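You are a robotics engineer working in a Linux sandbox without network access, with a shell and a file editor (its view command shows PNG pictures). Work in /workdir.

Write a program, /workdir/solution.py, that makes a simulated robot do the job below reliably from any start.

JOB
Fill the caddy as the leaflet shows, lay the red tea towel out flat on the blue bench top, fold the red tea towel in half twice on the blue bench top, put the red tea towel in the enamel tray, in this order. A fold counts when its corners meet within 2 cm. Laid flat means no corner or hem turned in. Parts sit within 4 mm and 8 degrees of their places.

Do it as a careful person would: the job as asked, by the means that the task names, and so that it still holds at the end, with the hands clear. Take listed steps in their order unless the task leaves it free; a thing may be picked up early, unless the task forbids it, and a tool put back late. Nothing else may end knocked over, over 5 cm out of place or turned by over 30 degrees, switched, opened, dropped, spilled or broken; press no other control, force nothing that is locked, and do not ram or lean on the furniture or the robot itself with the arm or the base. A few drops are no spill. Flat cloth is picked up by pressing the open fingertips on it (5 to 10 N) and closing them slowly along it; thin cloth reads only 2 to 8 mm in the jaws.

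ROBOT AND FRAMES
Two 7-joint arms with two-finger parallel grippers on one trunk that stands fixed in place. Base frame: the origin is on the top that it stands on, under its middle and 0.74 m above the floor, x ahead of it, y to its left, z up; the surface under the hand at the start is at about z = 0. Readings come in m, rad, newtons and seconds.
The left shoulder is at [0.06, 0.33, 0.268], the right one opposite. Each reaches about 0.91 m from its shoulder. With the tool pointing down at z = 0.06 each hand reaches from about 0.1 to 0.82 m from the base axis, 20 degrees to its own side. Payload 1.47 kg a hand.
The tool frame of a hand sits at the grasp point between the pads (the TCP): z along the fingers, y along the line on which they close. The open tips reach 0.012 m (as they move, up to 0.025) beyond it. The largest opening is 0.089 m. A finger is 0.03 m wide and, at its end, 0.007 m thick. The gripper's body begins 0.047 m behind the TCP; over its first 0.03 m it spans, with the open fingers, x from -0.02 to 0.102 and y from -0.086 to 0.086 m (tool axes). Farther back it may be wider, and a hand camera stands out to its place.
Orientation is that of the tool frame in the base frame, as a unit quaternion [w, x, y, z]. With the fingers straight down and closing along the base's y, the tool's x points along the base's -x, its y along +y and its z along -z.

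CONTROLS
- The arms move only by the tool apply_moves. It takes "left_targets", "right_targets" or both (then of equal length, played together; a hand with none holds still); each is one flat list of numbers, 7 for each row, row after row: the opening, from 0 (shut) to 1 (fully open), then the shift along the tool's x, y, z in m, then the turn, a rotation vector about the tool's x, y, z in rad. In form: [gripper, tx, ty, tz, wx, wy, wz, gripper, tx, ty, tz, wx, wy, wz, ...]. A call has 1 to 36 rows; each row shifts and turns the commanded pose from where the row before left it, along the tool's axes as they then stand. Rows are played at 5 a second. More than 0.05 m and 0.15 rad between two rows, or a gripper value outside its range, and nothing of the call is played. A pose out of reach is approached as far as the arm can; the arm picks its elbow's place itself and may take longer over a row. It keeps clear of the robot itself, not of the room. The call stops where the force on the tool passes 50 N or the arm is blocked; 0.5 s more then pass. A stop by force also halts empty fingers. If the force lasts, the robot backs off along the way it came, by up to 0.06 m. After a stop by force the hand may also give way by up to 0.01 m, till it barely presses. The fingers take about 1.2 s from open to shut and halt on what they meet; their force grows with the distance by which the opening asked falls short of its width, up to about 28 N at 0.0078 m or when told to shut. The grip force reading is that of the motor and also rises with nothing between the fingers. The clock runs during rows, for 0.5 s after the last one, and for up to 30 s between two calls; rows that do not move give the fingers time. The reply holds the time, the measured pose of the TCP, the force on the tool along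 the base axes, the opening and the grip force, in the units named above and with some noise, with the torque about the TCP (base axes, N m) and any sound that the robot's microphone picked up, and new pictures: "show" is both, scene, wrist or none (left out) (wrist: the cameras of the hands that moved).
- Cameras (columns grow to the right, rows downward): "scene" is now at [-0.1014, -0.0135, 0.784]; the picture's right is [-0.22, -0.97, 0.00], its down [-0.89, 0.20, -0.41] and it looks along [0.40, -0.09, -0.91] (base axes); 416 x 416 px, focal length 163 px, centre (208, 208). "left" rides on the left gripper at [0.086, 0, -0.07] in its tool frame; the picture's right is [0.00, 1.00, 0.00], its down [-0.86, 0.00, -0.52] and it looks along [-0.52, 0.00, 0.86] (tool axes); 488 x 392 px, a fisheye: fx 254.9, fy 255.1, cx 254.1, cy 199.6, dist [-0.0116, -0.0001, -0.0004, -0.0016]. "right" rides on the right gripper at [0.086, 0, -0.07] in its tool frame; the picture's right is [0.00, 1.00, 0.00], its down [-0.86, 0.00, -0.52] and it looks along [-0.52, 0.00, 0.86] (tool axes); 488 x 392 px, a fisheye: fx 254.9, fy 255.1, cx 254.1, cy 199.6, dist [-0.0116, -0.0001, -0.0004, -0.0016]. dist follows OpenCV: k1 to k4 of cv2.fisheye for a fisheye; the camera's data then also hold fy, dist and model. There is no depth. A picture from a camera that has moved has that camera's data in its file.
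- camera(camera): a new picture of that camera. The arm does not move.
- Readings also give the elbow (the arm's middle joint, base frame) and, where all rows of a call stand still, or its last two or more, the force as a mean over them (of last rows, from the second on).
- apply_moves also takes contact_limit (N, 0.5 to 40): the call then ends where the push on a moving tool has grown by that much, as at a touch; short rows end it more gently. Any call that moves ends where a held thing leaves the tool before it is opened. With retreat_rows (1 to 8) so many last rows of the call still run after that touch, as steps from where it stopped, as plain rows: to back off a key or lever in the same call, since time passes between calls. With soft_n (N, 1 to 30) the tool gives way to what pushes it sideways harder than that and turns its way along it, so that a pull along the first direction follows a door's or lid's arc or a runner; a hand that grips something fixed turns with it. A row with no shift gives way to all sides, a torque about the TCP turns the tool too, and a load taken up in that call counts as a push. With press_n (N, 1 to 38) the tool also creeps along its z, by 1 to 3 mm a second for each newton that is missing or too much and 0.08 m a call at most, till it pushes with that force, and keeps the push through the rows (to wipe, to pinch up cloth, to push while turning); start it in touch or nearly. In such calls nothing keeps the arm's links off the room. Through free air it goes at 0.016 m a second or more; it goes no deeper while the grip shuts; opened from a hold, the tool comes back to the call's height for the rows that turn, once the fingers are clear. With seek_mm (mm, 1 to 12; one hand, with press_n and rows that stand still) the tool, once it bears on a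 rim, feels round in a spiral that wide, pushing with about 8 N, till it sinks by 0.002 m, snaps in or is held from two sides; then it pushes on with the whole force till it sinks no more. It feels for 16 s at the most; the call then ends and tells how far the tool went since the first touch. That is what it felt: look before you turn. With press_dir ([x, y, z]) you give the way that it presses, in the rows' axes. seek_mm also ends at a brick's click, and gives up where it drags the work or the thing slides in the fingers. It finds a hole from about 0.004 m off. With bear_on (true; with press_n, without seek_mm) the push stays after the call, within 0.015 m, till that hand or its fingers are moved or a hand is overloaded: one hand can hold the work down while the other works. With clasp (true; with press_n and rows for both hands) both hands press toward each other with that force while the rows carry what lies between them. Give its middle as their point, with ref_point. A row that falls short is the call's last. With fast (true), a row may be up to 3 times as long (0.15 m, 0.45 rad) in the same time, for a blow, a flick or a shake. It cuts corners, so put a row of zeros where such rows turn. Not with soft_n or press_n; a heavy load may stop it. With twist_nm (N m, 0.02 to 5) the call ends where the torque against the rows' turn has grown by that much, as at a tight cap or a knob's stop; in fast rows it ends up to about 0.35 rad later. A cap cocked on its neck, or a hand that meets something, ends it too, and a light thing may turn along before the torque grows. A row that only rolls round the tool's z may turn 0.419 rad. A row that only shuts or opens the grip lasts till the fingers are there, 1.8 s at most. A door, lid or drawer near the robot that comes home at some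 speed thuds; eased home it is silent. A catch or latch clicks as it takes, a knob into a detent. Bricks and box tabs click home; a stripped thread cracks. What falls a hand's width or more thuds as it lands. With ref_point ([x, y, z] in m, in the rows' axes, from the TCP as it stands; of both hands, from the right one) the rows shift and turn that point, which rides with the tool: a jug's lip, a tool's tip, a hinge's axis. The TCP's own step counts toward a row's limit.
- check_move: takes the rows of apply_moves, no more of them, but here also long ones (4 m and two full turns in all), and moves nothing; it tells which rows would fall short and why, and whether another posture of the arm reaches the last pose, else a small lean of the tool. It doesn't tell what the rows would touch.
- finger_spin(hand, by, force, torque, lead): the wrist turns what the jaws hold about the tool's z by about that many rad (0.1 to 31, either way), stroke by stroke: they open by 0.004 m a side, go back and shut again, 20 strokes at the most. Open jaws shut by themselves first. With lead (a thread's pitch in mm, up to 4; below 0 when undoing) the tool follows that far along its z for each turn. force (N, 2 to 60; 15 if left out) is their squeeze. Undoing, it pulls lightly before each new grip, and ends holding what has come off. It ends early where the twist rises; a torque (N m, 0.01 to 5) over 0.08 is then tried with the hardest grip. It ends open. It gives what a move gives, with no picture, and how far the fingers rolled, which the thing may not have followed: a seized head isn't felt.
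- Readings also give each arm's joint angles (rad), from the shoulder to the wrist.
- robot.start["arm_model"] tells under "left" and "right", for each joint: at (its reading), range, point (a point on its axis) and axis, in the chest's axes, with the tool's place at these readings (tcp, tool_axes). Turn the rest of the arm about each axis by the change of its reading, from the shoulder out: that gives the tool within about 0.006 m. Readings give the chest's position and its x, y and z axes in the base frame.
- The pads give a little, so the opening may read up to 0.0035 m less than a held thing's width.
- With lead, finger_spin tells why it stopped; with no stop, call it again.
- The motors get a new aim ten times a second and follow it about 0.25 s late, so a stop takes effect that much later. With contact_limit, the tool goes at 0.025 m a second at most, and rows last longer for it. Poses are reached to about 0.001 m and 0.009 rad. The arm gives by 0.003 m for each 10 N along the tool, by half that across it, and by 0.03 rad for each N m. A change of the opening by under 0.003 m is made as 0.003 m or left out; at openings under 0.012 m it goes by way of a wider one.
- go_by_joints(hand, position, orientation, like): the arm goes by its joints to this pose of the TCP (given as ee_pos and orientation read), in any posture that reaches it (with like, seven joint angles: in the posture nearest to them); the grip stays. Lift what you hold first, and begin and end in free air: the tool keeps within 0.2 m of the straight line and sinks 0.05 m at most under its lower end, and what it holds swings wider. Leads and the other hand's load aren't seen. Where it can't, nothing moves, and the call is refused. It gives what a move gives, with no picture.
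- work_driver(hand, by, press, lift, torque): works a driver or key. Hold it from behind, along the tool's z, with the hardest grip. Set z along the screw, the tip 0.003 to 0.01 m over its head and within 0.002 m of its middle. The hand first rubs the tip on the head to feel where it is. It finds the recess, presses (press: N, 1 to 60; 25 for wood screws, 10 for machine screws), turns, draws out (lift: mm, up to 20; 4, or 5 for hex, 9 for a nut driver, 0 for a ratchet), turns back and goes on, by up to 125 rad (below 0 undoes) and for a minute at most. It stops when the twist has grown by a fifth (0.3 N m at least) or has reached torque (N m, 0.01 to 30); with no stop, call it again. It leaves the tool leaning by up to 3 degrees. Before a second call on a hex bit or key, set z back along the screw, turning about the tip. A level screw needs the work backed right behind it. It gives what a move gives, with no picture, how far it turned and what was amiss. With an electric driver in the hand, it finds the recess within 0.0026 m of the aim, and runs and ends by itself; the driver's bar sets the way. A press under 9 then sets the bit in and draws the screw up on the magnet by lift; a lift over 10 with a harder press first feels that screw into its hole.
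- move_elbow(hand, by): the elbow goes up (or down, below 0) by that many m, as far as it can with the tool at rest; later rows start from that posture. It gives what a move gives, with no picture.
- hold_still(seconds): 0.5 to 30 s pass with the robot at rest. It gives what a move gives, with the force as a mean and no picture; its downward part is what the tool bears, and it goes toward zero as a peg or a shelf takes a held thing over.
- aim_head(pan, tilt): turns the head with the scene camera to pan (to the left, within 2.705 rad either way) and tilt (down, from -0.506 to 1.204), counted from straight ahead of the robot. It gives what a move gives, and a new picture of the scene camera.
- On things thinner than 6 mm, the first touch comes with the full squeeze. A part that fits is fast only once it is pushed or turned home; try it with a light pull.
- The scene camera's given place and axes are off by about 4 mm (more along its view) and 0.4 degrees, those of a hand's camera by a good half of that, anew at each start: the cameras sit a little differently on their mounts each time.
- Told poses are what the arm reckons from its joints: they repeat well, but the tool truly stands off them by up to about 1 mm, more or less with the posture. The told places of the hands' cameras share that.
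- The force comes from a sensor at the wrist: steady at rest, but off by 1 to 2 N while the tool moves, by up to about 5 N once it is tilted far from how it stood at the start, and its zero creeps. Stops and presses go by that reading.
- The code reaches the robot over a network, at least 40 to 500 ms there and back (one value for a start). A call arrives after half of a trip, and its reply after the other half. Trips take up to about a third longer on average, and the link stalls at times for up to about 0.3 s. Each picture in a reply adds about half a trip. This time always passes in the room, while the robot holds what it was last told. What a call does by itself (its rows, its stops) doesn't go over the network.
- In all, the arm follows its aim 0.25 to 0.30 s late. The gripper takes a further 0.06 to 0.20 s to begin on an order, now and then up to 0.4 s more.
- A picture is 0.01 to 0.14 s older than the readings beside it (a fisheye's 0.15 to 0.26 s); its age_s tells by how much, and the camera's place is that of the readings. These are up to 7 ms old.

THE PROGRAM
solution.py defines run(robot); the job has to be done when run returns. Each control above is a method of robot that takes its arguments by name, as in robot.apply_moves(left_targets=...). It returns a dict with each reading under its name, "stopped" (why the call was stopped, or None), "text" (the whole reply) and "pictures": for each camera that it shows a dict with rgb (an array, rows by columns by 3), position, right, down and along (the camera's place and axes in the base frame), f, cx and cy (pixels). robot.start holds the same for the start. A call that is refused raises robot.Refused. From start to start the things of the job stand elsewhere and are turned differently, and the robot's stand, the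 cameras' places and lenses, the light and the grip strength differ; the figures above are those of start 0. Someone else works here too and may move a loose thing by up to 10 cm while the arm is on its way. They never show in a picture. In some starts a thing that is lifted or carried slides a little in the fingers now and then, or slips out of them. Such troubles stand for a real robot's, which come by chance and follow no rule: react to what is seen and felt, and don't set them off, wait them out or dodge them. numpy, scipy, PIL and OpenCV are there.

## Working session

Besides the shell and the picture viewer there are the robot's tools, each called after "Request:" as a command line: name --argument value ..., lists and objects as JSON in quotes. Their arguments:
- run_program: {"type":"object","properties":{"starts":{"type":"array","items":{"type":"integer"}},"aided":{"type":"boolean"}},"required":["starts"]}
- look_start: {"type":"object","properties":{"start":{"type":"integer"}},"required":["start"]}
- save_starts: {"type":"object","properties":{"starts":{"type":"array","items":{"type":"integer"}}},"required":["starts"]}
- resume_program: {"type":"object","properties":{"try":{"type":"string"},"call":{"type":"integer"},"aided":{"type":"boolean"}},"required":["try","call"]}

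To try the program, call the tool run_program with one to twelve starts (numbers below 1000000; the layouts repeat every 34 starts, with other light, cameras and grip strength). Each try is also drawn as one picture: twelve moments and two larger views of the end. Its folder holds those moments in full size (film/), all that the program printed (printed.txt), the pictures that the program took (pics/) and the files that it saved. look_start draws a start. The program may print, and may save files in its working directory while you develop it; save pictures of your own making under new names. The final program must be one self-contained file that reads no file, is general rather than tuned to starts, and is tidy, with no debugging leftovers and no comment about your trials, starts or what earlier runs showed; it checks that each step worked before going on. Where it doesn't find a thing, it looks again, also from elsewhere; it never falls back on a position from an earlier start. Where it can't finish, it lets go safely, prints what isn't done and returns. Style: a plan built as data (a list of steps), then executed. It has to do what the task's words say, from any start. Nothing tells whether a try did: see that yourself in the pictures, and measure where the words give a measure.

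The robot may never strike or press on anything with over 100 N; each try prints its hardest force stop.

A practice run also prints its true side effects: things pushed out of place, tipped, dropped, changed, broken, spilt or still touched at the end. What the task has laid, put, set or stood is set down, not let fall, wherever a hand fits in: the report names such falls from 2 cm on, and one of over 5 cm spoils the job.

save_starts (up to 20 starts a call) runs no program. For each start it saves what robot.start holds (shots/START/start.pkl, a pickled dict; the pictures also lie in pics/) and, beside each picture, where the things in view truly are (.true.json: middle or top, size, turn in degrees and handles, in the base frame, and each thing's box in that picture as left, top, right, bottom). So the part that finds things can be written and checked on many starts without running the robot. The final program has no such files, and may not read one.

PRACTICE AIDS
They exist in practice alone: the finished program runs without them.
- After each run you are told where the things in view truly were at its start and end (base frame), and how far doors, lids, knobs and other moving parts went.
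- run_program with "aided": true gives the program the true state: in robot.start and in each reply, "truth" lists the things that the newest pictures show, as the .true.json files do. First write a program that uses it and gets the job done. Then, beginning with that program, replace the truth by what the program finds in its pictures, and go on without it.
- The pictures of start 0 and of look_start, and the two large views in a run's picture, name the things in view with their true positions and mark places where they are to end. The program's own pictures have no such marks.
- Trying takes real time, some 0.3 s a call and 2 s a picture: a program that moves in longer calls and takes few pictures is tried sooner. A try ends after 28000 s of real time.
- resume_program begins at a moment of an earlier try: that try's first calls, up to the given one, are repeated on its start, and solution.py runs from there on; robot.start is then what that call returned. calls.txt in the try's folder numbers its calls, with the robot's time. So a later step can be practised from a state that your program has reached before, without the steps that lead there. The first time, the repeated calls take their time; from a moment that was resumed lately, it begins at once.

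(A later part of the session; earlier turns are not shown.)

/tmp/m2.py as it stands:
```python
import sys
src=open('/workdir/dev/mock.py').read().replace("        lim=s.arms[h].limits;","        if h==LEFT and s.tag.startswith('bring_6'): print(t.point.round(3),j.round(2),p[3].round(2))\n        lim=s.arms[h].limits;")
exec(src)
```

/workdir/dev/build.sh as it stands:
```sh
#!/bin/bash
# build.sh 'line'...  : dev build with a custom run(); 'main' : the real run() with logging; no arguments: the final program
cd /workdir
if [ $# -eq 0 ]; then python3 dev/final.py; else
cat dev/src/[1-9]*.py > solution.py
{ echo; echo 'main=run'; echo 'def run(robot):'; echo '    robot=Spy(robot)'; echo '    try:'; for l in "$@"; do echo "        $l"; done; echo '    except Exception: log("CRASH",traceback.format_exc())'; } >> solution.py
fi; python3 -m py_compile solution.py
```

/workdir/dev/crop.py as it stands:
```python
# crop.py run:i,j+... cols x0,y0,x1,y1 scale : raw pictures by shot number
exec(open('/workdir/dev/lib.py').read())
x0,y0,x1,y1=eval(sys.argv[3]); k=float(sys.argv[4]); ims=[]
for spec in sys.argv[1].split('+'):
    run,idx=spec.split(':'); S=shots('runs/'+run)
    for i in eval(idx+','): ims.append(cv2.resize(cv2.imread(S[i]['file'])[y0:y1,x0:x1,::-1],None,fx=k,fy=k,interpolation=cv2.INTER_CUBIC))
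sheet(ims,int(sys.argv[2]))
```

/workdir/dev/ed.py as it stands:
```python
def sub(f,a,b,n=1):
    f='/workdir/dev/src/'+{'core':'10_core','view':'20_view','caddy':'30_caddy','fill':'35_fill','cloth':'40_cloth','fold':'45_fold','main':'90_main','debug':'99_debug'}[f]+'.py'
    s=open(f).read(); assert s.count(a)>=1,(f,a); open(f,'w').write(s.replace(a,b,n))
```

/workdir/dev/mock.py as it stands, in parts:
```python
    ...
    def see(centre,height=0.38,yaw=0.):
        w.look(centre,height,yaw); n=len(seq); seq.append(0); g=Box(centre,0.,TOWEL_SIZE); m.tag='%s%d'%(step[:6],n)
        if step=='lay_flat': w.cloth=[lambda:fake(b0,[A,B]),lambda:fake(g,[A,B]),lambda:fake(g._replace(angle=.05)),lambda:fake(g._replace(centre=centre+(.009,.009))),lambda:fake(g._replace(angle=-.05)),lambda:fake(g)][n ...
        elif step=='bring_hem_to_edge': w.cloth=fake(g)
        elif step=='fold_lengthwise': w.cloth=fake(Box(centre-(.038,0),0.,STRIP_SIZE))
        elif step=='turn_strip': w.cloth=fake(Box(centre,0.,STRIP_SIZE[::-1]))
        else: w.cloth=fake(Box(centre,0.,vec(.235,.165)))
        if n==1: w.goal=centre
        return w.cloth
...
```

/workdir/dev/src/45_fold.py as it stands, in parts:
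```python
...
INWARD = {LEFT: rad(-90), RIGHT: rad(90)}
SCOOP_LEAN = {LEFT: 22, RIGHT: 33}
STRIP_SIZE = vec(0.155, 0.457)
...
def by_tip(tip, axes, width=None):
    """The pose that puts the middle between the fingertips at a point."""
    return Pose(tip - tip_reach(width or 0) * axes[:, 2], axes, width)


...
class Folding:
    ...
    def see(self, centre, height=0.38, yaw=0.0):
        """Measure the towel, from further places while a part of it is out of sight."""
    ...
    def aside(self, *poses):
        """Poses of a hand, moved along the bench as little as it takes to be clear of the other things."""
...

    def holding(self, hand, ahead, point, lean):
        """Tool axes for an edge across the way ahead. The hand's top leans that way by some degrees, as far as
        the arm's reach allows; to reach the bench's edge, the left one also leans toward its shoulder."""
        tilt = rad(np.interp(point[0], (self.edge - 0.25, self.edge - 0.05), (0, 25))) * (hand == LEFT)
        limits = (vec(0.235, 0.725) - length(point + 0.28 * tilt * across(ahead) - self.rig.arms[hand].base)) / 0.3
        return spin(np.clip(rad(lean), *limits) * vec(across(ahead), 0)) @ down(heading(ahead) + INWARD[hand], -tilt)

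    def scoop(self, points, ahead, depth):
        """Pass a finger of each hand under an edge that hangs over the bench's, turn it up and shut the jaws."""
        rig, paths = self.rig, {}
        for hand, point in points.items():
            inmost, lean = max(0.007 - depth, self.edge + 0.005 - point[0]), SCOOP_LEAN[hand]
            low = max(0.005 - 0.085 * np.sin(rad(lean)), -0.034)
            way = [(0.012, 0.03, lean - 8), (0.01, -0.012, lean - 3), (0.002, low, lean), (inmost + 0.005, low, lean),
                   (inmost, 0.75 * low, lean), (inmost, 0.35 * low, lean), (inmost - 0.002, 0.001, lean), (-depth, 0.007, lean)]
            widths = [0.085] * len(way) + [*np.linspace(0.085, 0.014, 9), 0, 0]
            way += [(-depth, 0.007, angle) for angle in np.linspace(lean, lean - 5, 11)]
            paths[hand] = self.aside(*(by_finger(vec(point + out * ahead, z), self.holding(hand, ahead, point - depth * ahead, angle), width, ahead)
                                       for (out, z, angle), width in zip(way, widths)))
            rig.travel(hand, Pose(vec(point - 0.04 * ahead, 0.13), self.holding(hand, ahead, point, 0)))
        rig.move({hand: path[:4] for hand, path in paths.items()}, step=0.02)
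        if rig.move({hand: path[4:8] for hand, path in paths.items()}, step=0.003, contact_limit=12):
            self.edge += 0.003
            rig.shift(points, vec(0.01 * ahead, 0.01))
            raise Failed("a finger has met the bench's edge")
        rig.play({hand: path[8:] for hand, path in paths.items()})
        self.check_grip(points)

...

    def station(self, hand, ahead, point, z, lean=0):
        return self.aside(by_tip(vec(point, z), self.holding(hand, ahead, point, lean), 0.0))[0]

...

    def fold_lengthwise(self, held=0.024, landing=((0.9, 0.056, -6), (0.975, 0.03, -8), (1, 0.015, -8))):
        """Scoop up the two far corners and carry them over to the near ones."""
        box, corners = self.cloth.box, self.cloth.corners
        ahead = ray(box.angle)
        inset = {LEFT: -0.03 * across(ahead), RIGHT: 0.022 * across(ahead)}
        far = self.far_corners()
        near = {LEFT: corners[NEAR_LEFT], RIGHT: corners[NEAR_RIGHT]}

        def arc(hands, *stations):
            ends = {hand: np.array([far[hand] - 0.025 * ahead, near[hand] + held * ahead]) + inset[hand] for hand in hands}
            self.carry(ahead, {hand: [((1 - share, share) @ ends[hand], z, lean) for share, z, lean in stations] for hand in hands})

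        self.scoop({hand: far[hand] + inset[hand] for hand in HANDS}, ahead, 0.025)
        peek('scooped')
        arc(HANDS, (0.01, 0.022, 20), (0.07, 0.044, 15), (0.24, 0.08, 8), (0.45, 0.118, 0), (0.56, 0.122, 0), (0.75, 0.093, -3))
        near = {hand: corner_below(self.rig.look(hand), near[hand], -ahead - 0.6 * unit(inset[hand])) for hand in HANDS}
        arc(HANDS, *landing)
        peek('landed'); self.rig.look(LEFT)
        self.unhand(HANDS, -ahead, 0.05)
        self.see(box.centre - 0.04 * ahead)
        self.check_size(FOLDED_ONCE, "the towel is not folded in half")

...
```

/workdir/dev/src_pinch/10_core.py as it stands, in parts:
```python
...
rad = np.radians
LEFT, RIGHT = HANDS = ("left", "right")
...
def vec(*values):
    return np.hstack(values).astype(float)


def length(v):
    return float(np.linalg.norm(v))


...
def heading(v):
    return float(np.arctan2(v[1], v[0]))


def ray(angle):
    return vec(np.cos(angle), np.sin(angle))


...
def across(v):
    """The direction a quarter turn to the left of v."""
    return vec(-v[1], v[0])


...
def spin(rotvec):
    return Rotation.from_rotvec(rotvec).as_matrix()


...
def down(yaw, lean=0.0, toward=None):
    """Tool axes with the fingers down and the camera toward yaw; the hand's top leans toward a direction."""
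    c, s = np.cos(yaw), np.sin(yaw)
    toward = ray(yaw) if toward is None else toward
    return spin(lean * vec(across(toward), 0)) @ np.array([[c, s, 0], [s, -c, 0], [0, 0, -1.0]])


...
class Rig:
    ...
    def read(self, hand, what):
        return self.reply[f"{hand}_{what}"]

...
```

Request:
resume_program --try "079_start34" --call 171 --aided true

```text
start 34: the program ran to its end; ended at 405 s after 35 calls; force stops 0; side effects: none; picture: runs/086_start34/film.png
truly, at the start (base frame, m): sauce caddy middle [0.497, -0.673, 0.017], turned 100.0 degrees; tomato sauce bottle middle [0.262, -0.492, 0.065], turned 70.0 degrees; mustard bottle middle [0.37, -0.643, 0.065], turned 105.0 degrees; relish bottle middle [0.398, -0.833, 0.065], turned -137.0 degrees; salt pot middle [0.256, -0.585, 0.035], turned 15.0 degrees; pepper pot middle [0.349, -0.561, 0.035], turned -8.0 degrees; herb pot middle [0.273, -0.718, 0.035], turned 79.0 degrees; red tea towel middle [0.312, -0.293, 0.003], its own corners [[0.386, -0.255, 0.002], [0.136, -0.082, 0.004], [0.299, -0.318, 0.002], [0.483, -0.503, 0.004]], 72% lying open; blue bench top top [0.24, -0.3, 0.0], turned 90.0 degrees; towel tray top [0.395, 0.045, 0.004], turned 90.0 degrees; leaflet middle [0.045, -0.658, 0.133], turned 81.0 degrees; enamel tray middle [0.395, 0.045, 0.015], turned 90.0 degrees
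truly, at the end (base frame, m): sauce caddy middle [0.497, -0.673, 0.017], turned 100.0 degrees; tomato sauce bottle middle [0.478, -0.739, 0.073], turned 65.0 degrees; mustard bottle middle [0.467, -0.679, 0.073], turned 130.0 degrees; relish bottle middle [0.455, -0.619, 0.073], turned -143.0 degrees; salt pot middle [0.54, -0.73, 0.043], turned 17.0 degrees; pepper pot middle [0.529, -0.669, 0.043], turned -13.0 degrees; herb pot middle [0.518, -0.607, 0.043], turned 73.0 degrees; red tea towel middle [0.369, -0.315, 0.003], its own corners [[0.273, -0.094, 0.001], [0.297, -0.09, 0.001], [0.305, -0.538, 0.001], [0.29, -0.53, 0.001]], 51% lying open; blue bench top top [0.24, -0.3, 0.0], turned 90.0 degrees; towel tray top [0.395, 0.045, 0.004], turned 90.0 degrees
```

```bash
cd /workdir; grep -vE "^  #.*(go_by)" runs/086_start34/log.txt | sed -n '/STEP fold_len/,$p' | cut -c1-150;  grep SHORT runs/086_start34/log.txt
```

```text
STEP fold_lengthwise call 16
  #19 apply l [0.5753, -0.1103, 0.0042] F [-0.1, -0.3, 0.0] w 0.0855 0.2 t 373.6 elb [0.3  0.18 0.37]
  #19 apply r [0.5801, -0.5166, 0.0003] F [-0.1, 0.0, 0.1] w 0.0851 0.1 t 373.6 elb [ 0.33 -0.41  0.37]
  #20 apply l [0.5595, -0.1102, 0.0387] F [-0.1, 0.0, -0.4] w 0.0855 0.0 t 378.2 elb [0.28 0.18 0.4 ]
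  #20 apply r [0.5616, -0.517, 0.0406] F [-0.1, 0.3, 0.1] w 0.0851 0.1 t 378.2 elb [ 0.31 -0.4   0.41]
  #21 apply l [0.5998, -0.1054, 0.036] F [-0.1, 0.0, -0.5] w 0.0019 28.1 t 381.1 elb [0.3  0.18 0.36]
  #21 apply r [0.6015, -0.5166, 0.0314] F [-0.1, 0.1, 0.2] w 0.0019 27.7 t 381.1 elb [ 0.33 -0.4   0.38]
GRIP [0.0019, 0.0019]
  #22 pic 3 right
TOWEL fold_lengthwise scooped [[598, -86, 30], [304, -87, 1], [306, -545, 1], [604, -526, 36]] open 0.98 top 0.036 gaps 01 295 32 300 | 03 440 12 458 
  #23 apply l [0.3952, -0.1167, 0.1187] F [0.0, -0.1, 0.2] w 0.0019 27.8 t 385.9 elb [0.13 0.2  0.52]
  #23 apply r [0.392, -0.5195, 0.1183] F [-0.3, 0.4, -0.2] w 0.0019 27.5 t 385.9 elb [ 0.07 -0.34  0.57]
GRIP [0.0019, 0.0019]
  #24 pic 4 left
BELOW [ 0.307 -0.089] [ 0.3   -0.091]
TOWEL fold_lengthwise  [[395, -97, 119], [303, -89, 1], [304, -545, 1], [392, -529, 124]] open 0.53 top 0.124 gaps 01 149 32 152 | 03 432 12 456 02 47
  #25 pic 5 right
BELOW [ 0.304 -0.542] [ 0.306 -0.545]
TOWEL fold_lengthwise  [[395, -97, 119], [303, -89, 1], [304, -545, 1], [392, -529, 124]] open 0.53 top 0.124 gaps 01 149 32 152 | 03 432 12 456 02 47
  #26 apply l [0.3196, -0.1216, 0.041] F [-0.1, -2.0, 0.9] w 0.0019 28.1 t 389.7 elb [0.11 0.17 0.51]
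  #26 apply r [0.3265, -0.5234, 0.041] F [-0.2, 1.4, 0.2] w 0.0019 28.2 t 389.7 elb [ 0.08 -0.35  0.57]
GRIP [0.0019, 0.0019]
  #27 pic 6 right
TOWEL fold_lengthwise landed [[319, -101, 43], [297, -93, 1], [306, -544, 1], [326, -533, 47]] open 0.49 top 0.047 gaps 01 48 32 51 | 03 432 12 451 02
  #28 pic 7 left
  #29 apply l [0.3066, -0.1214, 0.0401] F [-0.2, 0.1, -0.3] w 0.0503 0.1 t 392.7 elb [0.11 0.17 0.52]
  #29 apply r [0.3142, -0.5227, 0.0413] F [-0.2, -0.1, 0.1] w 0.0496 0.0 t 392.7 elb [ 0.07 -0.34  0.57]
  #30 apply l [0.307, -0.121, 0.0799] F [-0.3, 0.5, -0.6] w 0.0503 0.0 t 394.1 elb [0.1  0.19 0.53]
  #30 apply r [0.3141, -0.5239, 0.0811] F [-0.3, -0.1, 0.0] w 0.0496 0.1 t 394.1 elb [ 0.02 -0.32  0.56]
  #31 apply l [0.3072, -0.1215, 0.2004] F [0.0, 0.2, -0.4] w 0.0503 0.0 t 395.8 elb [0.09 0.24 0.55]
  #33 apply r [0.4162, -0.3171, 0.1996] F [0.0, -0.3, 0.1] w 0.0496 0.1 t 401.8 elb [-0.02 -0.3   0.55]
  #35 pic 8 right
TOWEL fold_lengthwise  [[273, -94, 1], [297, -90, 1], [305, -538, 1], [290, -530, 1]] open 0.51 top 0.017 gaps 01 24 32 17 | 03 436 12 448 02 445 13 4
  SEEN True [ 0.3661 -0.3226] 2.5 [0.1641 0.4704] [[430, -89], [276, -97], [296, -531], [443, -554]]
SHORT {'left': np.float64(0.04499999999999982), 'right': np.float64(0.04899999999999982)}
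SHORT {'left': np.float64(-0.002000000000000224), 'right': np.float64(0.0009999999999997788)}
```

```bash
cd /workdir; python3 dev/crop.py 086_start34:3,4,5,6,7,8 3 0,0,488,392 1
```

```text
(no output)
```

View /tmp/o.png

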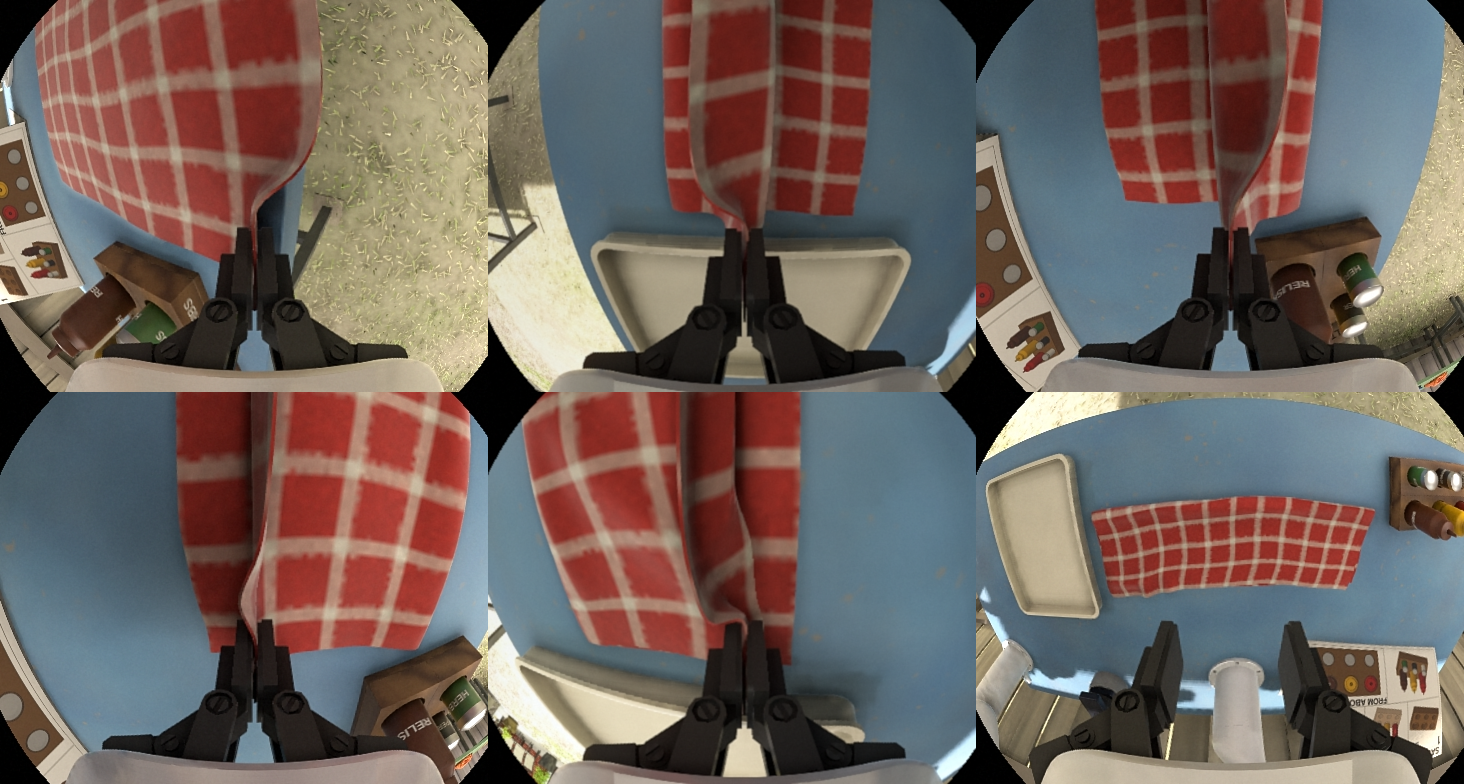

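```bash
cd /workdir/dev; python3 - <<'E'
from ed import sub
s=open('src/45_fold.py').read()
a=s.index('    def holding('); b=s.index('    def scoop(')
s=s[:a]+'''    def holding(self, hand, ahead, point, lean, tilt=0):
        """Tool axes for an edge across the way ahead. The hand's top leans that way by some degrees, as far as
        the arm's reach allows, and tilts outward along the edge."""
        yaw = heading(ahead) + INWARD[hand]
        limits = (vec(0.235, 0.725) - length(point - 0.28 * rad(tilt) * ray(yaw) - self.rig.arms[hand].base)) / 0.3
        return spin(np.clip(rad(lean), *limits) * vec(across(ahead), 0)) @ down(yaw, -rad(tilt))

'''+s[b:]
s=s.replace("inmost, lean = max(0.007 - depth, self.edge + 0.005 - point[0]), SCOOP_LEAN[hand]","inmost, (lean, tilt) = max(0.007 - depth, self.edge + 0.005 - point[0]), SCOOPING[hand]")
s=s.replace("point - depth * ahead, angle)","point - depth * ahead, angle, tilt)").replace("self.holding(hand, ahead, point, 0)","self.holding(hand, ahead, point, 0, tilt)")
s=s.replace("SCOOP_LEAN = {LEFT: 22, RIGHT: 33}","SCOOPING = {LEFT: (22, 25), RIGHT: (33, 0)}     # lean and tilt; the left hand reaches the bench's edge only so")
s=s.replace("def station(self, hand, ahead, point, z, lean=0):","def station(self, hand, ahead, point, *stance):").replace("self.aside(by_tip(vec(point, z), self.holding(hand, ahead, point, lean), 0.0))[0]","self.aside(by_tip(vec(point, stance[0]), self.holding(hand, ahead, point, *stance[1:]), 0.0))[0]")
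s=s.replace("def fold_lengthwise(self, held=0.024, landing=((0.9, 0.056, -6), (0.975, 0.03, -8), (1, 0.015, -8))):","def fold_lengthwise(self, held=(0.04, 0.036), tilts=(22, 22), depth=0.021, landing=((0.9, 0.056, -8), (0.975, 0.03, -12), (1, 0.016, -12))):")
s=s.replace("near[hand] + held * ahead]","near[hand] + held[HANDS.index(hand)] * ahead]").replace("far[hand] - 0.025 * ahead, near","far[hand] - depth * ahead, near").replace("for hand in HANDS}, ahead, 0.025)","for hand in HANDS}, ahead, depth)")
s=s.replace("[((1 - share, share) @ ends[hand], z, lean) for share, z, lean in stations]","[((1 - share, share) @ ends[hand], z, lean, np.interp(share, (0, 0.24), (SCOOPING[hand][1], tilts[HANDS.index(hand)])))\n                                      for share, z, lean in stations]")
s=s.replace("(0.45, 0.118, 0), (0.56, 0.122, 0), (0.75, 0.093, -3)","(0.47, 0.118, 0), (0.58, 0.122, 0), (0.77, 0.093, -3)")
s=s.replace("self.see(box.centre - 0.04 * ahead)","self.see(box.centre - 0.03 * ahead)")
open('src/45_fold.py','w').write(s)
E
cd ..; sed -i 's/Box(centre-(.038,0),0.,STRIP_SIZE)/Box(centre-(.048,0),0.,STRIP_SIZE)/' dev/mock.py; python3 /tmp/m2.py 7 | awk 'NR%4==1' | cut -c1-150 | tail -8; V=-v python3 dev/mock.py 0 7 1 33 25| cut -c1-200;  dev/build.sh 'rig = Rig(robot); w = dev_resume(rig); w.see(vec(w.edge - 0.186, w.tray.centre[1] - 0.35))' "dev_towel(rig, None, ('bring_hem_to_edge', 'fold_lengthwise'), w)"
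```

```text
[ 0.473 -0.099  0.113] [ 0.83  0.45 -0.14  1.85  0.62  0.76 -1.28] [0.18 0.21 0.51]
[ 0.413 -0.099  0.144] [ 0.97  0.23 -0.15  2.1   0.54  0.59 -1.17] [0.13 0.24 0.54]
[ 0.35  -0.099  0.117] [ 1.06  0.16 -0.1   2.32  0.55  0.37 -1.1 ] [0.11 0.25 0.55]
[ 0.306 -0.099  0.067] [ 1.15  0.22 -0.02  2.47  0.6   0.03 -1.07] [0.11 0.22 0.54]
[ 0.286 -0.099  0.04 ] [ 1.12  0.3   0.09  2.5   0.65 -0.11 -1.08] [0.12 0.21 0.53]
[ 0.277 -0.099  0.04 ] [ 1.16  0.29  0.07  2.51  0.66 -0.12 -1.06] [0.11 0.21 0.53]
[ 0.277 -0.099  0.11 ] [ 1.79  0.07 -0.65  2.56  0.2   0.1  -0.66] [0.08 0.26 0.56]
[0.33 0.5  0.2 ] [-0.56 -0.49  0.    2.59  0.    1.05 -0.56] [-0.02  0.28  0.55]
    ASIDE -0.012 [ 0.5253 -0.0799  0.0325]
    ASIDE -0.006 [ 0.5503 -0.0839  0.0325]
    ASIDE -0.006 [ 0.4734 -0.0835  0.0337]
    ASIDE -0.003 [ 0.4984 -0.0875  0.0337]
    ASIDE -0.009 [ 0.5223 -0.0282  0.034 ]
    ASIDE -0.006 [ 0.5473 -0.0322  0.034 ]
    ASIDE -0.003 [ 0.472 -0.031  0.034]
    ASIDE -0.003 [ 0.497 -0.035  0.034]
    ASIDE -0.015 [ 0.525  -0.0746  0.0328]
    ASIDE -0.012 [ 0.55   -0.0786  0.0328]
```

Request:
resume_program --try "079_start34" --call 171 --aided true

```text
start 34: the program ran to its end; ended at 407 s after 35 calls; force stops 0; side effects: none; picture: runs/087_start34/film.png
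truly, at the start (base frame, m): sauce caddy middle [0.497, -0.673, 0.017], turned 100.0 degrees; tomato sauce bottle middle [0.262, -0.492, 0.065], turned 70.0 degrees; mustard bottle middle [0.37, -0.643, 0.065], turned 105.0 degrees; relish bottle middle [0.398, -0.833, 0.065], turned -137.0 degrees; salt pot middle [0.256, -0.585, 0.035], turned 15.0 degrees; pepper pot middle [0.349, -0.561, 0.035], turned -8.0 degrees; herb pot middle [0.273, -0.718, 0.035], turned 79.0 degrees; red tea towel middle [0.312, -0.293, 0.003], its own corners [[0.386, -0.255, 0.002], [0.136, -0.082, 0.004], [0.299, -0.318, 0.002], [0.483, -0.503, 0.004]], 72% lying open; blue bench top top [0.24, -0.3, 0.0], turned 90.0 degrees; towel tray top [0.395, 0.045, 0.004], turned 90.0 degrees; leaflet middle [0.045, -0.658, 0.133], turned 81.0 degrees; enamel tray middle [0.395, 0.045, 0.015], turned 90.0 degrees
truly, at the end (base frame, m): sauce caddy middle [0.497, -0.673, 0.017], turned 100.0 degrees; tomato sauce bottle middle [0.478, -0.739, 0.073], turned 65.0 degrees; mustard bottle middle [0.467, -0.679, 0.073], turned 130.0 degrees; relish bottle middle [0.455, -0.619, 0.073], turned -143.0 degrees; salt pot middle [0.54, -0.73, 0.043], turned 17.0 degrees; pepper pot middle [0.529, -0.669, 0.043], turned -13.0 degrees; herb pot middle [0.518, -0.607, 0.043], turned 73.0 degrees; red tea towel middle [0.385, -0.325, 0.002], its own corners [[0.314, -0.094, 0.003], [0.312, -0.092, 0.001], [0.302, -0.547, 0.001], [0.312, -0.547, 0.003]], 53% lying open; blue bench top top [0.24, -0.3, 0.0], turned 90.0 degrees; towel tray top [0.395, 0.045, 0.004], turned 90.0 degrees
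```

```bash
cd /workdir; grep -vE "^  #.*(go_by|pic)" runs/087_start34/log.txt | sed -n '/STEP fold_len/,$p' | cut -c1-150 | uniq; python3 dev/crop.py 087_start34:3,4,5,6,7,8 3 0,0,488,392 0.8
```

```text
STEP fold_lengthwise call 16
  #19 apply l [0.5749, -0.1083, 0.0051] F [-0.1, -0.1, -0.8] w 0.0855 0.1 t 375.1 elb [0.3  0.18 0.37]
  #19 apply r [0.5795, -0.5161, 0.0003] F [-0.1, -0.1, 0.0] w 0.0851 0.0 t 375.1 elb [ 0.33 -0.4   0.38]
  #20 apply l [0.5622, -0.1082, 0.0382] F [0.0, -0.1, -0.3] w 0.0855 0.1 t 379.3 elb [0.28 0.18 0.4 ]
  #20 apply r [0.5685, -0.5142, 0.0408] F [-0.3, -0.2, 0.0] w 0.0851 0.1 t 379.3 elb [ 0.31 -0.4   0.41]
  #21 apply l [0.6023, -0.1023, 0.0354] F [-0.2, 0.0, -0.4] w 0.0019 27.9 t 382.3 elb [0.3  0.19 0.36]
  #21 apply r [0.6087, -0.5136, 0.0309] F [-0.2, 0.0, 0.5] w 0.0019 28.1 t 382.3 elb [ 0.33 -0.4   0.37]
GRIP [0.0019, 0.0019]
TOWEL fold_lengthwise scooped [[601, -87, 33], [306, -89, 1], [310, -547, 1], [609, -532, 31]] open 0.99 top 0.034 gaps 01 296 32 300 | 03 445 12 458 
  #23 apply l [0.4012, -0.111, 0.1171] F [-0.5, -0.1, 0.0] w 0.0019 27.7 t 386.9 elb [0.14 0.23 0.54]
  #23 apply r [0.4002, -0.5319, 0.1167] F [-0.4, 0.2, -0.2] w 0.0019 28.4 t 386.9 elb [ 0.12 -0.38  0.56]
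GRIP [0.0019, 0.0019]
BELOW [ 0.305 -0.092] [ 0.305 -0.093]
TOWEL fold_lengthwise  [[401, -96, 116], [309, -92, 1], [304, -546, 1], [401, -549, 110]] open 0.55 top 0.119 gaps 01 147 32 145 | 03 453 12 454 02 47
BELOW [ 0.307 -0.546] [ 0.306 -0.547]
TOWEL fold_lengthwise  [[402, -96, 116], [309, -92, 1], [304, -546, 1], [401, -549, 110]] open 0.55 top 0.119 gaps 01 147 32 145 | 03 453 12 454 02 47
  #26 apply l [0.3405, -0.1133, 0.0396] F [-0.1, -0.1, 0.0] w 0.0019 27.7 t 390.2 elb [0.14 0.19 0.52]
  #26 apply r [0.3367, -0.5348, 0.0396] F [-0.2, 0.1, 0.0] w 0.0019 28.0 t 390.2 elb [ 0.12 -0.39  0.56]
GRIP [0.0019, 0.0019]
TOWEL fold_lengthwise landed [[340, -99, 39], [312, -92, 1], [302, -547, 1], [338, -552, 33]] open 0.53 top 0.041 gaps 01 47 32 48 | 03 453 12 455 02 
  #29 apply l [0.3276, -0.1135, 0.0392] F [-0.1, -0.1, -0.3] w 0.0503 0.0 t 393.3 elb [0.13 0.2  0.52]
  #29 apply r [0.3246, -0.5342, 0.0398] F [0.0, -0.3, -0.2] w 0.0496 0.2 t 393.3 elb [ 0.11 -0.39  0.56]
  #30 apply l [0.3276, -0.1135, 0.079] F [0.0, 0.1, -0.3] w 0.0503 0.0 t 394.8 elb [0.11 0.22 0.54]
  #30 apply r [0.3243, -0.5346, 0.0798] F [-0.3, -0.3, -0.3] w 0.0496 0.1 t 394.8 elb [ 0.08 -0.36  0.56]
  #31 apply l [0.3279, -0.1126, 0.2012] F [-0.3, 0.2, -0.6] w 0.0503 0.0 t 396.4 elb [0.08 0.3  0.56]
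  #33 apply r [0.4263, -0.3188, 0.2004] F [-0.3, 0.0, 0.0] w 0.0496 0.0 t 402.5 elb [ 0.   -0.28  0.55]
TOWEL fold_lengthwise  [[314, -94, 3], [312, -92, 1], [302, -547, 1], [312, -547, 3]] open 0.53 top 0.017 gaps 01 3 32 10 | 03 453 12 455 02 453 13 45
  SEEN True [ 0.3817 -0.3308] -1.0 [0.164  0.4723] [[464, -99], [316, -95], [303, -545], [452, -568]]
```

View /tmp/o.png

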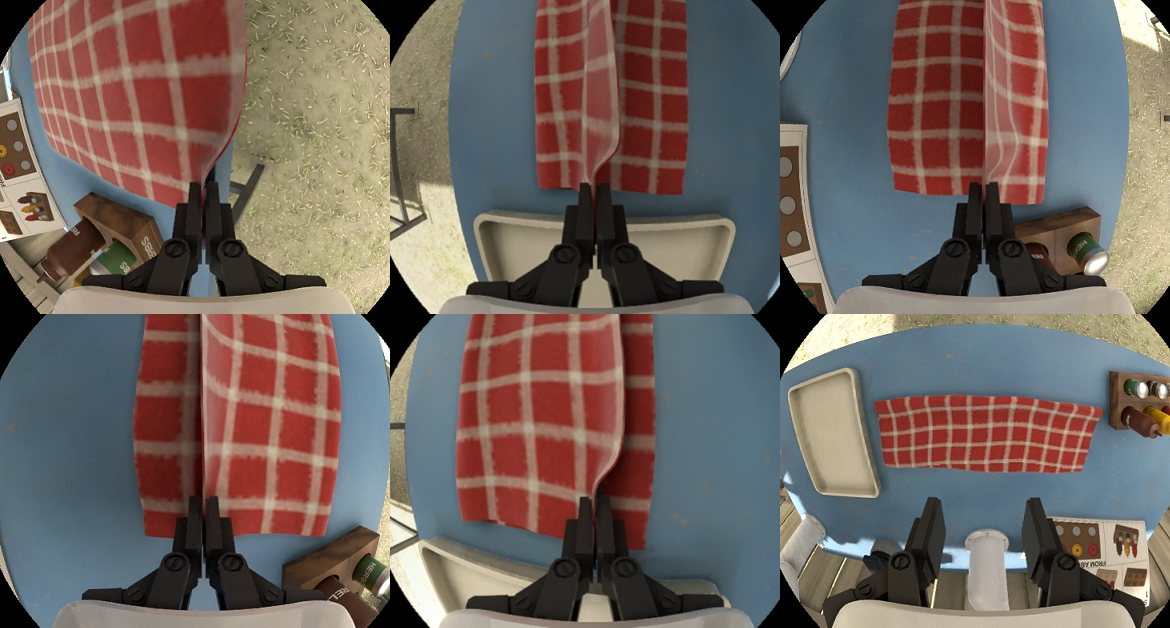

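```bash
cd /workdir; grep -E "BERTH|ASIDE|TOWEL|SEEN|FLAP|SQUARE|EDGE|TRAY" runs/079_start49/log.txt | head -48 | sed 's/TOWEL lay the towel out flat//' | cut -c1-130; grep -E "pic |SQUARE" runs/079_start49/log.txt | sed -n '20,50p' | awk '{printf "%s ", ($2=="pic")?$3:"S"}'
```

```text
TRAY score 0.79
TRAY score 0.77
TRAY (array([ 1., -3.]), np.float64(1.0))
EDGE 0.5990
BERTH [ 0.413 -0.31 ] room 0.012
  [[471, -271, 2], [228, -89, 4], [383, -330, 2], [559, -523, 4]] open 0.72 top 0.025 gaps 01 303 32 261 | 03 266 12 286 02 105 13
  SEEN True [ 0.3929 -0.3066] 2.5 [0.3104 0.4441] [[529, -193], [229, -91], [249, -389], [557, -519]]
FLAPS [0.1168 0.0109 0.131  0.0087] [0.1148 0.0296 0.1463 0.0194] dent 0.0926
  [[478, -277, 2], [251, -85, 2], [390, -333, 2], [563, -529, 5]] open 0.72 top 0.027 gaps 01 297 32 261 | 03 265 12 284 02 104 13
  SEEN True [ 0.4062 -0.3084] -1.0 [0.3169 0.4398] [[538, -199], [254, -86], [254, -388], [560, -528]]
FLAPS [0.1193 0.011  0.1259 0.0079] [0.1179 0.0041 0.1471 0.0106] dent 0.0881
FLAP depth 0.126 [ 0.3755 -0.3491] [-0.5573 -0.8303]
FLAP depth 0.119 [ 0.4775 -0.2716] [0.4046 0.9145]
ASIDE -0.012 [ 0.5201 -0.0816  0.0324]
ASIDE -0.006 [ 0.5451 -0.0856  0.0324]
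  [[561, -129, 8], [265, -95, 1], [272, -546, 1], [578, -494, 1]] open 0.89 top 0.024 gaps 01 298 32 310 | 03 365 12 451 02 507 13
  SEEN True [ 0.4157 -0.3193] 0.5 [0.3077 0.449 ] [[559, -103], [267, -98], [274, -544], [573, -489]]
FLAPS [0.0112 0.0106 0.0143 0.0424] [0.0201 0.0158 0.0184 0.0463] dent 0.0416
SQUARE (0, 3)
  [[568, -98, 27], [267, -87, 1], [273, -533, 1], [581, -505, 1]] open 0.94 top 0.027 gaps 01 302 32 309 | 03 408 12 446 02 526 13
  SEEN True [ 0.4176 -0.3055] 1.0 [0.3102 0.448 ] [[566, -87], [268, -89], [274, -530], [577, -501]]
FLAPS [0.0094 0.0101 0.0137 0.0156] [0.0028 0.0108 0.0168 0.0352] dent 0.0201
SQUARE (1, 3)
  [[563, -63, 19], [258, -84, 1], [273, -533, 1], [581, -507, 1]] open 0.96 top 0.021 gaps 01 306 32 309 | 03 444 12 449 02 552 13
  SEEN True [ 0.4175 -0.2939] 1.5 [0.3111 0.4695] [[561, -56], [260, -88], [277, -531], [578, -501]]
FLAPS [0.0113 0.0112 0.0133 0.0117] [0.0298 0.0036 0.0194 0.0354] dent 0.0278
SQUARE (1, 3)
  [[563, -63, 18], [258, -83, 1], [273, -533, 1], [581, -509, 1]] open 0.97 top 0.021 gaps 01 306 32 308 | 03 446 12 450 02 552 13
  SEEN True [ 0.4171 -0.2938] 1.0 [0.3104 0.4714] [[561, -56], [259, -87], [276, -531], [577, -504]]
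FLAPS [0.0112 0.0112 0.0126 0.0114] [0.0298 0.0022 0.0184 0.0323] dent 0.0275
SQUARE (1, 3)
  [[563, -63, 18], [258, -82, 1], [273, -533, 1], [581, -510, 1]] open 0.97 top 0.021 gaps 01 306 32 308 | 03 447 12 451 02 552 13
  SEEN True [ 0.4181 -0.2947] 1.0 [0.3104 0.4711] [[562, -56], [262, -85], [276, -531], [577, -506]]
FLAPS [0.0111 0.0116 0.0126 0.0119] [0.0296 0.004  0.0184 0.0304] dent 0.0265
SQUARE (1, 3)
  [[563, -63, 17], [255, -83, 1], [273, -533, 1], [581, -509, 1]] open 0.97 top 0.02 gaps 01 309 32 308 | 03 446 12 450 02 552 13 
  SEEN True [ 0.4175 -0.2954] 1.5 [0.3127 0.4681] [[564, -63], [257, -85], [276, -531], [577, -505]]
FLAPS [0.0132 0.0105 0.0124 0.0115] [0.0224 0.001  0.0184 0.0313] dent 0.0226
SQUARE (1, 3)
  [[563, -63, 17], [255, -83, 1], [273, -533, 1], [580, -510, 1]] open 0.97 top 0.02 gaps 01 309 32 307 | 03 447 12 450 02 552 13 
  SEEN True [ 0.4175 -0.2953] 1.5 [0.3128 0.4701] [[561, -57], [257, -87], [276, -532], [577, -507]]
FLAPS [0.0113 0.0113 0.0126 0.0113] [0.0289 0.0022 0.0182 0.0294] dent 0.0246
SQUARE (1, 3)
  [[563, -63, 17], [256, -82, 1], [273, -533, 1], [580, -510, 1]] open 0.97 top 0.02 gaps 01 308 32 307 | 03 447 12 451 02 552 13 
  SEEN True [ 0.4165 -0.294 ] 1.0 [0.3112 0.471 ] [[561, -57], [258, -84], [276, -531], [576, -506]]
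FLAPS [0.0111 0.0105 0.0126 0.0114] [0.0289 0.001  0.0184 0.0301] dent 0.0261
SQUARE (1, 3)
  [[563, -63, 17], [256, -83, 1], [273, -533, 1], [580, -510, 1]] open 0.97 top 0.02 gaps 01 308 32 307 | 03 447 12 450 02 552 13 
19 20 21 22 23 24 25 26 27 28 29 S 30 31 S 32 S 33 S 34 S 35 36 S 37 S 38 S 39 S 40 
```

```bash
cd /workdir; python3 dev/crop.py 079_start49:27,28,30,32,33,38 3 0,0,488,260 1
```

```text
(no output)
```

View /tmp/o.png

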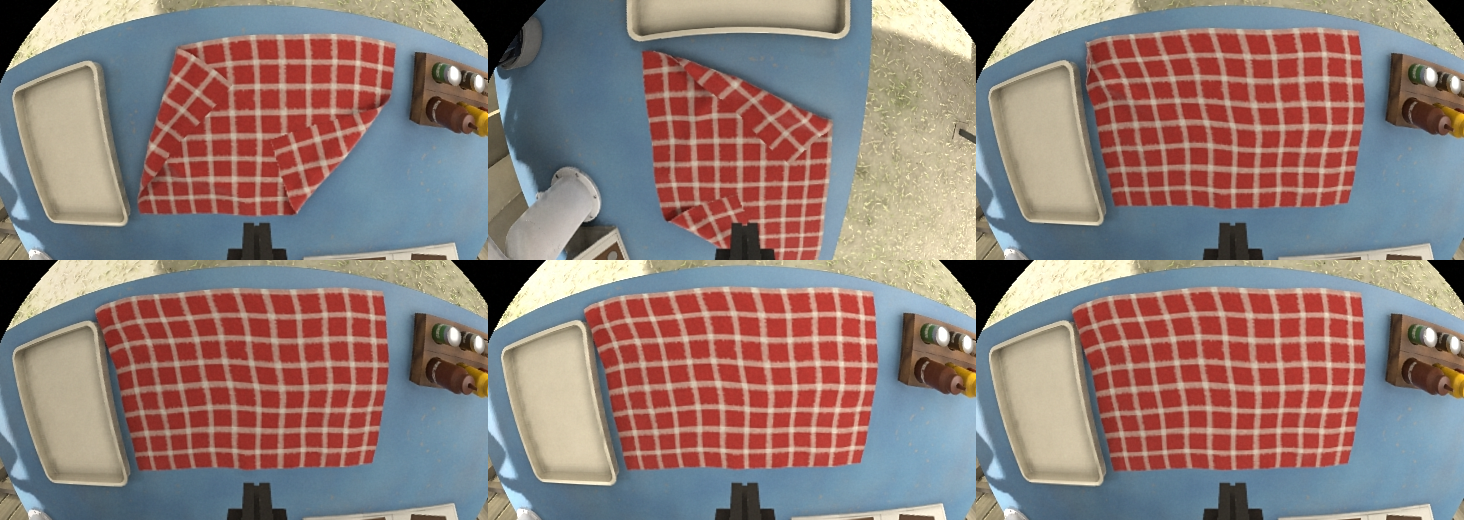

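```bash
cd /workdir; awk '/SQUARE/{n++} n==3||n==1' runs/079_start49/log.txt | cut -c1-140 | grep -v "pic"
```

```text
SQUARE (0, 3)
  #148 go_by r [0.5437, -0.4589, 0.1201] F [0.2, -0.1, 0.8] w 0.0 20.5 t 270.1 elb [ 0.18 -0.36  0.54]
  #149 go_by l [0.5303, -0.1317, 0.1201] F [0.0, 0.0, 0.1] w 0.0 22.0 t 273.3 elb [0.23 0.16 0.44]
  #150 apply l [0.5294, -0.1332, 0.0747] F [0.4, 0.2, 0.4] w 0.0 22.4 t 274.4 elb [0.24 0.16 0.43]
  #150 apply r [0.543, -0.4588, 0.0739] F [0.2, -0.5, 0.9] w 0.0 19.8 t 274.4 elb [ 0.2  -0.37  0.53]
  #151 apply l [0.5267, -0.1338, 0.0365] F [-0.1, 0.3, 0.1] w 0.0 23.0 t 277.5 elb [0.25 0.15 0.42]
  #151 apply r [0.5429, -0.4597, 0.0382] F [0.2, -0.1, 0.9] w 0.0 20.0 t 277.5 elb [ 0.22 -0.37  0.52]
  #152 apply l [0.5295, -0.1338, 0.0351] F [0.3, 0.0, 0.2] w 0.0 22.5 t 278.3 elb [0.25 0.15 0.41]
  #152 apply r [0.5432, -0.4587, 0.0339] F [-0.1, 0.0, 1.0] w 0.0 19.6 t 278.3 elb [ 0.22 -0.37  0.52]
  #153 apply l [0.5381, -0.1167, 0.0259] F [-0.4, -2.2, 4.2] w 0.0 22.0 t 281.6 elb [0.25 0.16 0.42]
  #153 apply r [0.5386, -0.505, 0.0258] F [-0.2, 1.9, 3.3] w 0.0 19.8 t 281.6 elb [ 0.22 -0.39  0.51]
  #154 apply l [0.5387, -0.114, 0.0573] F [0.2, 0.1, 0.0] w 0.0 22.8 t 283.3 elb [0.25 0.16 0.43]
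  #154 apply r [0.5384, -0.5051, 0.0582] F [0.1, 0.0, 1.2] w 0.0 20.4 t 283.3 elb [ 0.21 -0.38  0.52]
  #155 apply l [0.5385, -0.1137, 0.1994] F [0.3, 0.0, 0.1] w 0.0 23.1 t 285.5 elb [0.23 0.18 0.46]
  #156 go_by l [0.3303, 0.4997, 0.2001] F [0.3, -0.1, 0.0] w 0.0 22.7 t 288.7 elb [-0.02  0.28  0.55]
  #157 apply r [0.4111, -0.3097, 0.1996] F [-0.5, 0.0, 1.3] w 0.0 19.7 t 291.2 elb [ 0.   -0.32  0.56]
  #158 go_by r [0.4264, -0.3103, 0.3097] F [-0.4, 0.1, 0.7] w 0.0 19.8 t 294.1 elb [-0.   -0.33  0.56]
  #160 go_by r [0.4, -0.1974, 0.3101] F [-0.1, -0.4, 0.8] w 0.0 19.7 t 296.7 elb [ 0.   -0.36  0.56]
TOWEL lay the towel out flat  [[568, -98, 27], [267, -87, 1], [273, -533, 1], [581, -505, 1]] open 0.94 top 0.027 gaps 01 302 32 309 | 03 40
  SEEN True [ 0.4176 -0.3055] 1.0 [0.3102 0.448 ] [[566, -87], [268, -89], [274, -530], [577, -501]]
FLAPS [0.0094 0.0101 0.0137 0.0156] [0.0028 0.0108 0.0168 0.0352] dent 0.0201
SQUARE (1, 3)
  #174 go_by r [0.5479, -0.4712, 0.1195] F [-0.1, -0.2, 1.5] w 0.0 20.0 t 324.5 elb [ 0.18 -0.36  0.54]
  #175 go_by l [0.2894, -0.1184, 0.1199] F [0.2, 0.1, 0.0] w 0.0 22.6 t 327.3 elb [0.12 0.22 0.54]
  #176 apply l [0.2914, -0.1178, 0.0744] F [0.6, 0.1, 0.2] w 0.0 22.7 t 328.4 elb [0.13 0.2  0.53]
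  #176 apply r [0.5483, -0.4713, 0.0744] F [-0.1, -0.3, 1.3] w 0.0 19.7 t 328.4 elb [ 0.2  -0.37  0.53]
  #177 apply l [0.2887, -0.1175, 0.0371] F [0.0, -0.2, 0.1] w 0.0 22.4 t 330.6 elb [0.14 0.19 0.52]
  #177 apply r [0.5481, -0.4711, 0.0381] F [-0.1, 0.0, 1.2] w 0.0 19.9 t 330.6 elb [ 0.22 -0.38  0.52]
  #178 apply l [0.2904, -0.1177, 0.0342] F [-0.1, 0.1, 0.1] w 0.0 22.0 t 331.5 elb [0.14 0.19 0.52]
  #178 apply r [0.5482, -0.471, 0.0344] F [-0.1, -0.4, 1.2] w 0.0 20.0 t 331.5 elb [ 0.22 -0.38  0.51]
  #179 apply l [0.2893, -0.1169, 0.0256] F [0.5, -0.9, 2.8] w 0.0 22.6 t 334.4 elb [0.14 0.18 0.51]
  #179 apply r [0.5379, -0.505, 0.0256] F [-0.2, 0.7, 2.1] w 0.0 19.9 t 334.4 elb [ 0.22 -0.39  0.51]
  #180 apply l [0.2882, -0.1151, 0.0574] F [0.2, 0.0, 0.0] w 0.0 22.9 t 335.4 elb [0.13 0.2  0.52]
  #180 apply r [0.5378, -0.5053, 0.0601] F [-0.1, 0.1, 1.1] w 0.0 20.0 t 335.4 elb [ 0.21 -0.38  0.52]
  #181 apply l [0.2882, -0.1146, 0.2002] F [0.4, -0.1, 0.3] w 0.0 22.5 t 336.9 elb [0.1  0.25 0.55]
  #182 go_by l [0.3294, 0.5005, 0.1998] F [0.2, -0.1, 0.0] w 0.0 22.7 t 339.7 elb [-0.02  0.28  0.55]
  #183 apply r [0.4135, -0.3099, 0.2] F [0.0, -0.5, 1.1] w 0.0 19.7 t 342.3 elb [ 0.   -0.32  0.56]
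  #184 go_by r [0.4257, -0.31, 0.3106] F [-0.1, -0.4, 1.2] w 0.0 19.6 t 345.0 elb [-0.   -0.33  0.56]
TOWEL lay the towel out flat  [[563, -63, 18], [258, -83, 1], [273, -533, 1], [581, -509, 1]] open 0.97 top 0.021 gaps 01 306 32 308 | 03 44
  SEEN True [ 0.4171 -0.2938] 1.0 [0.3104 0.4714] [[561, -56], [259, -87], [276, -531], [577, -504]]
FLAPS [0.0112 0.0112 0.0126 0.0114] [0.0298 0.0022 0.0184 0.0323] dent 0.0275
```

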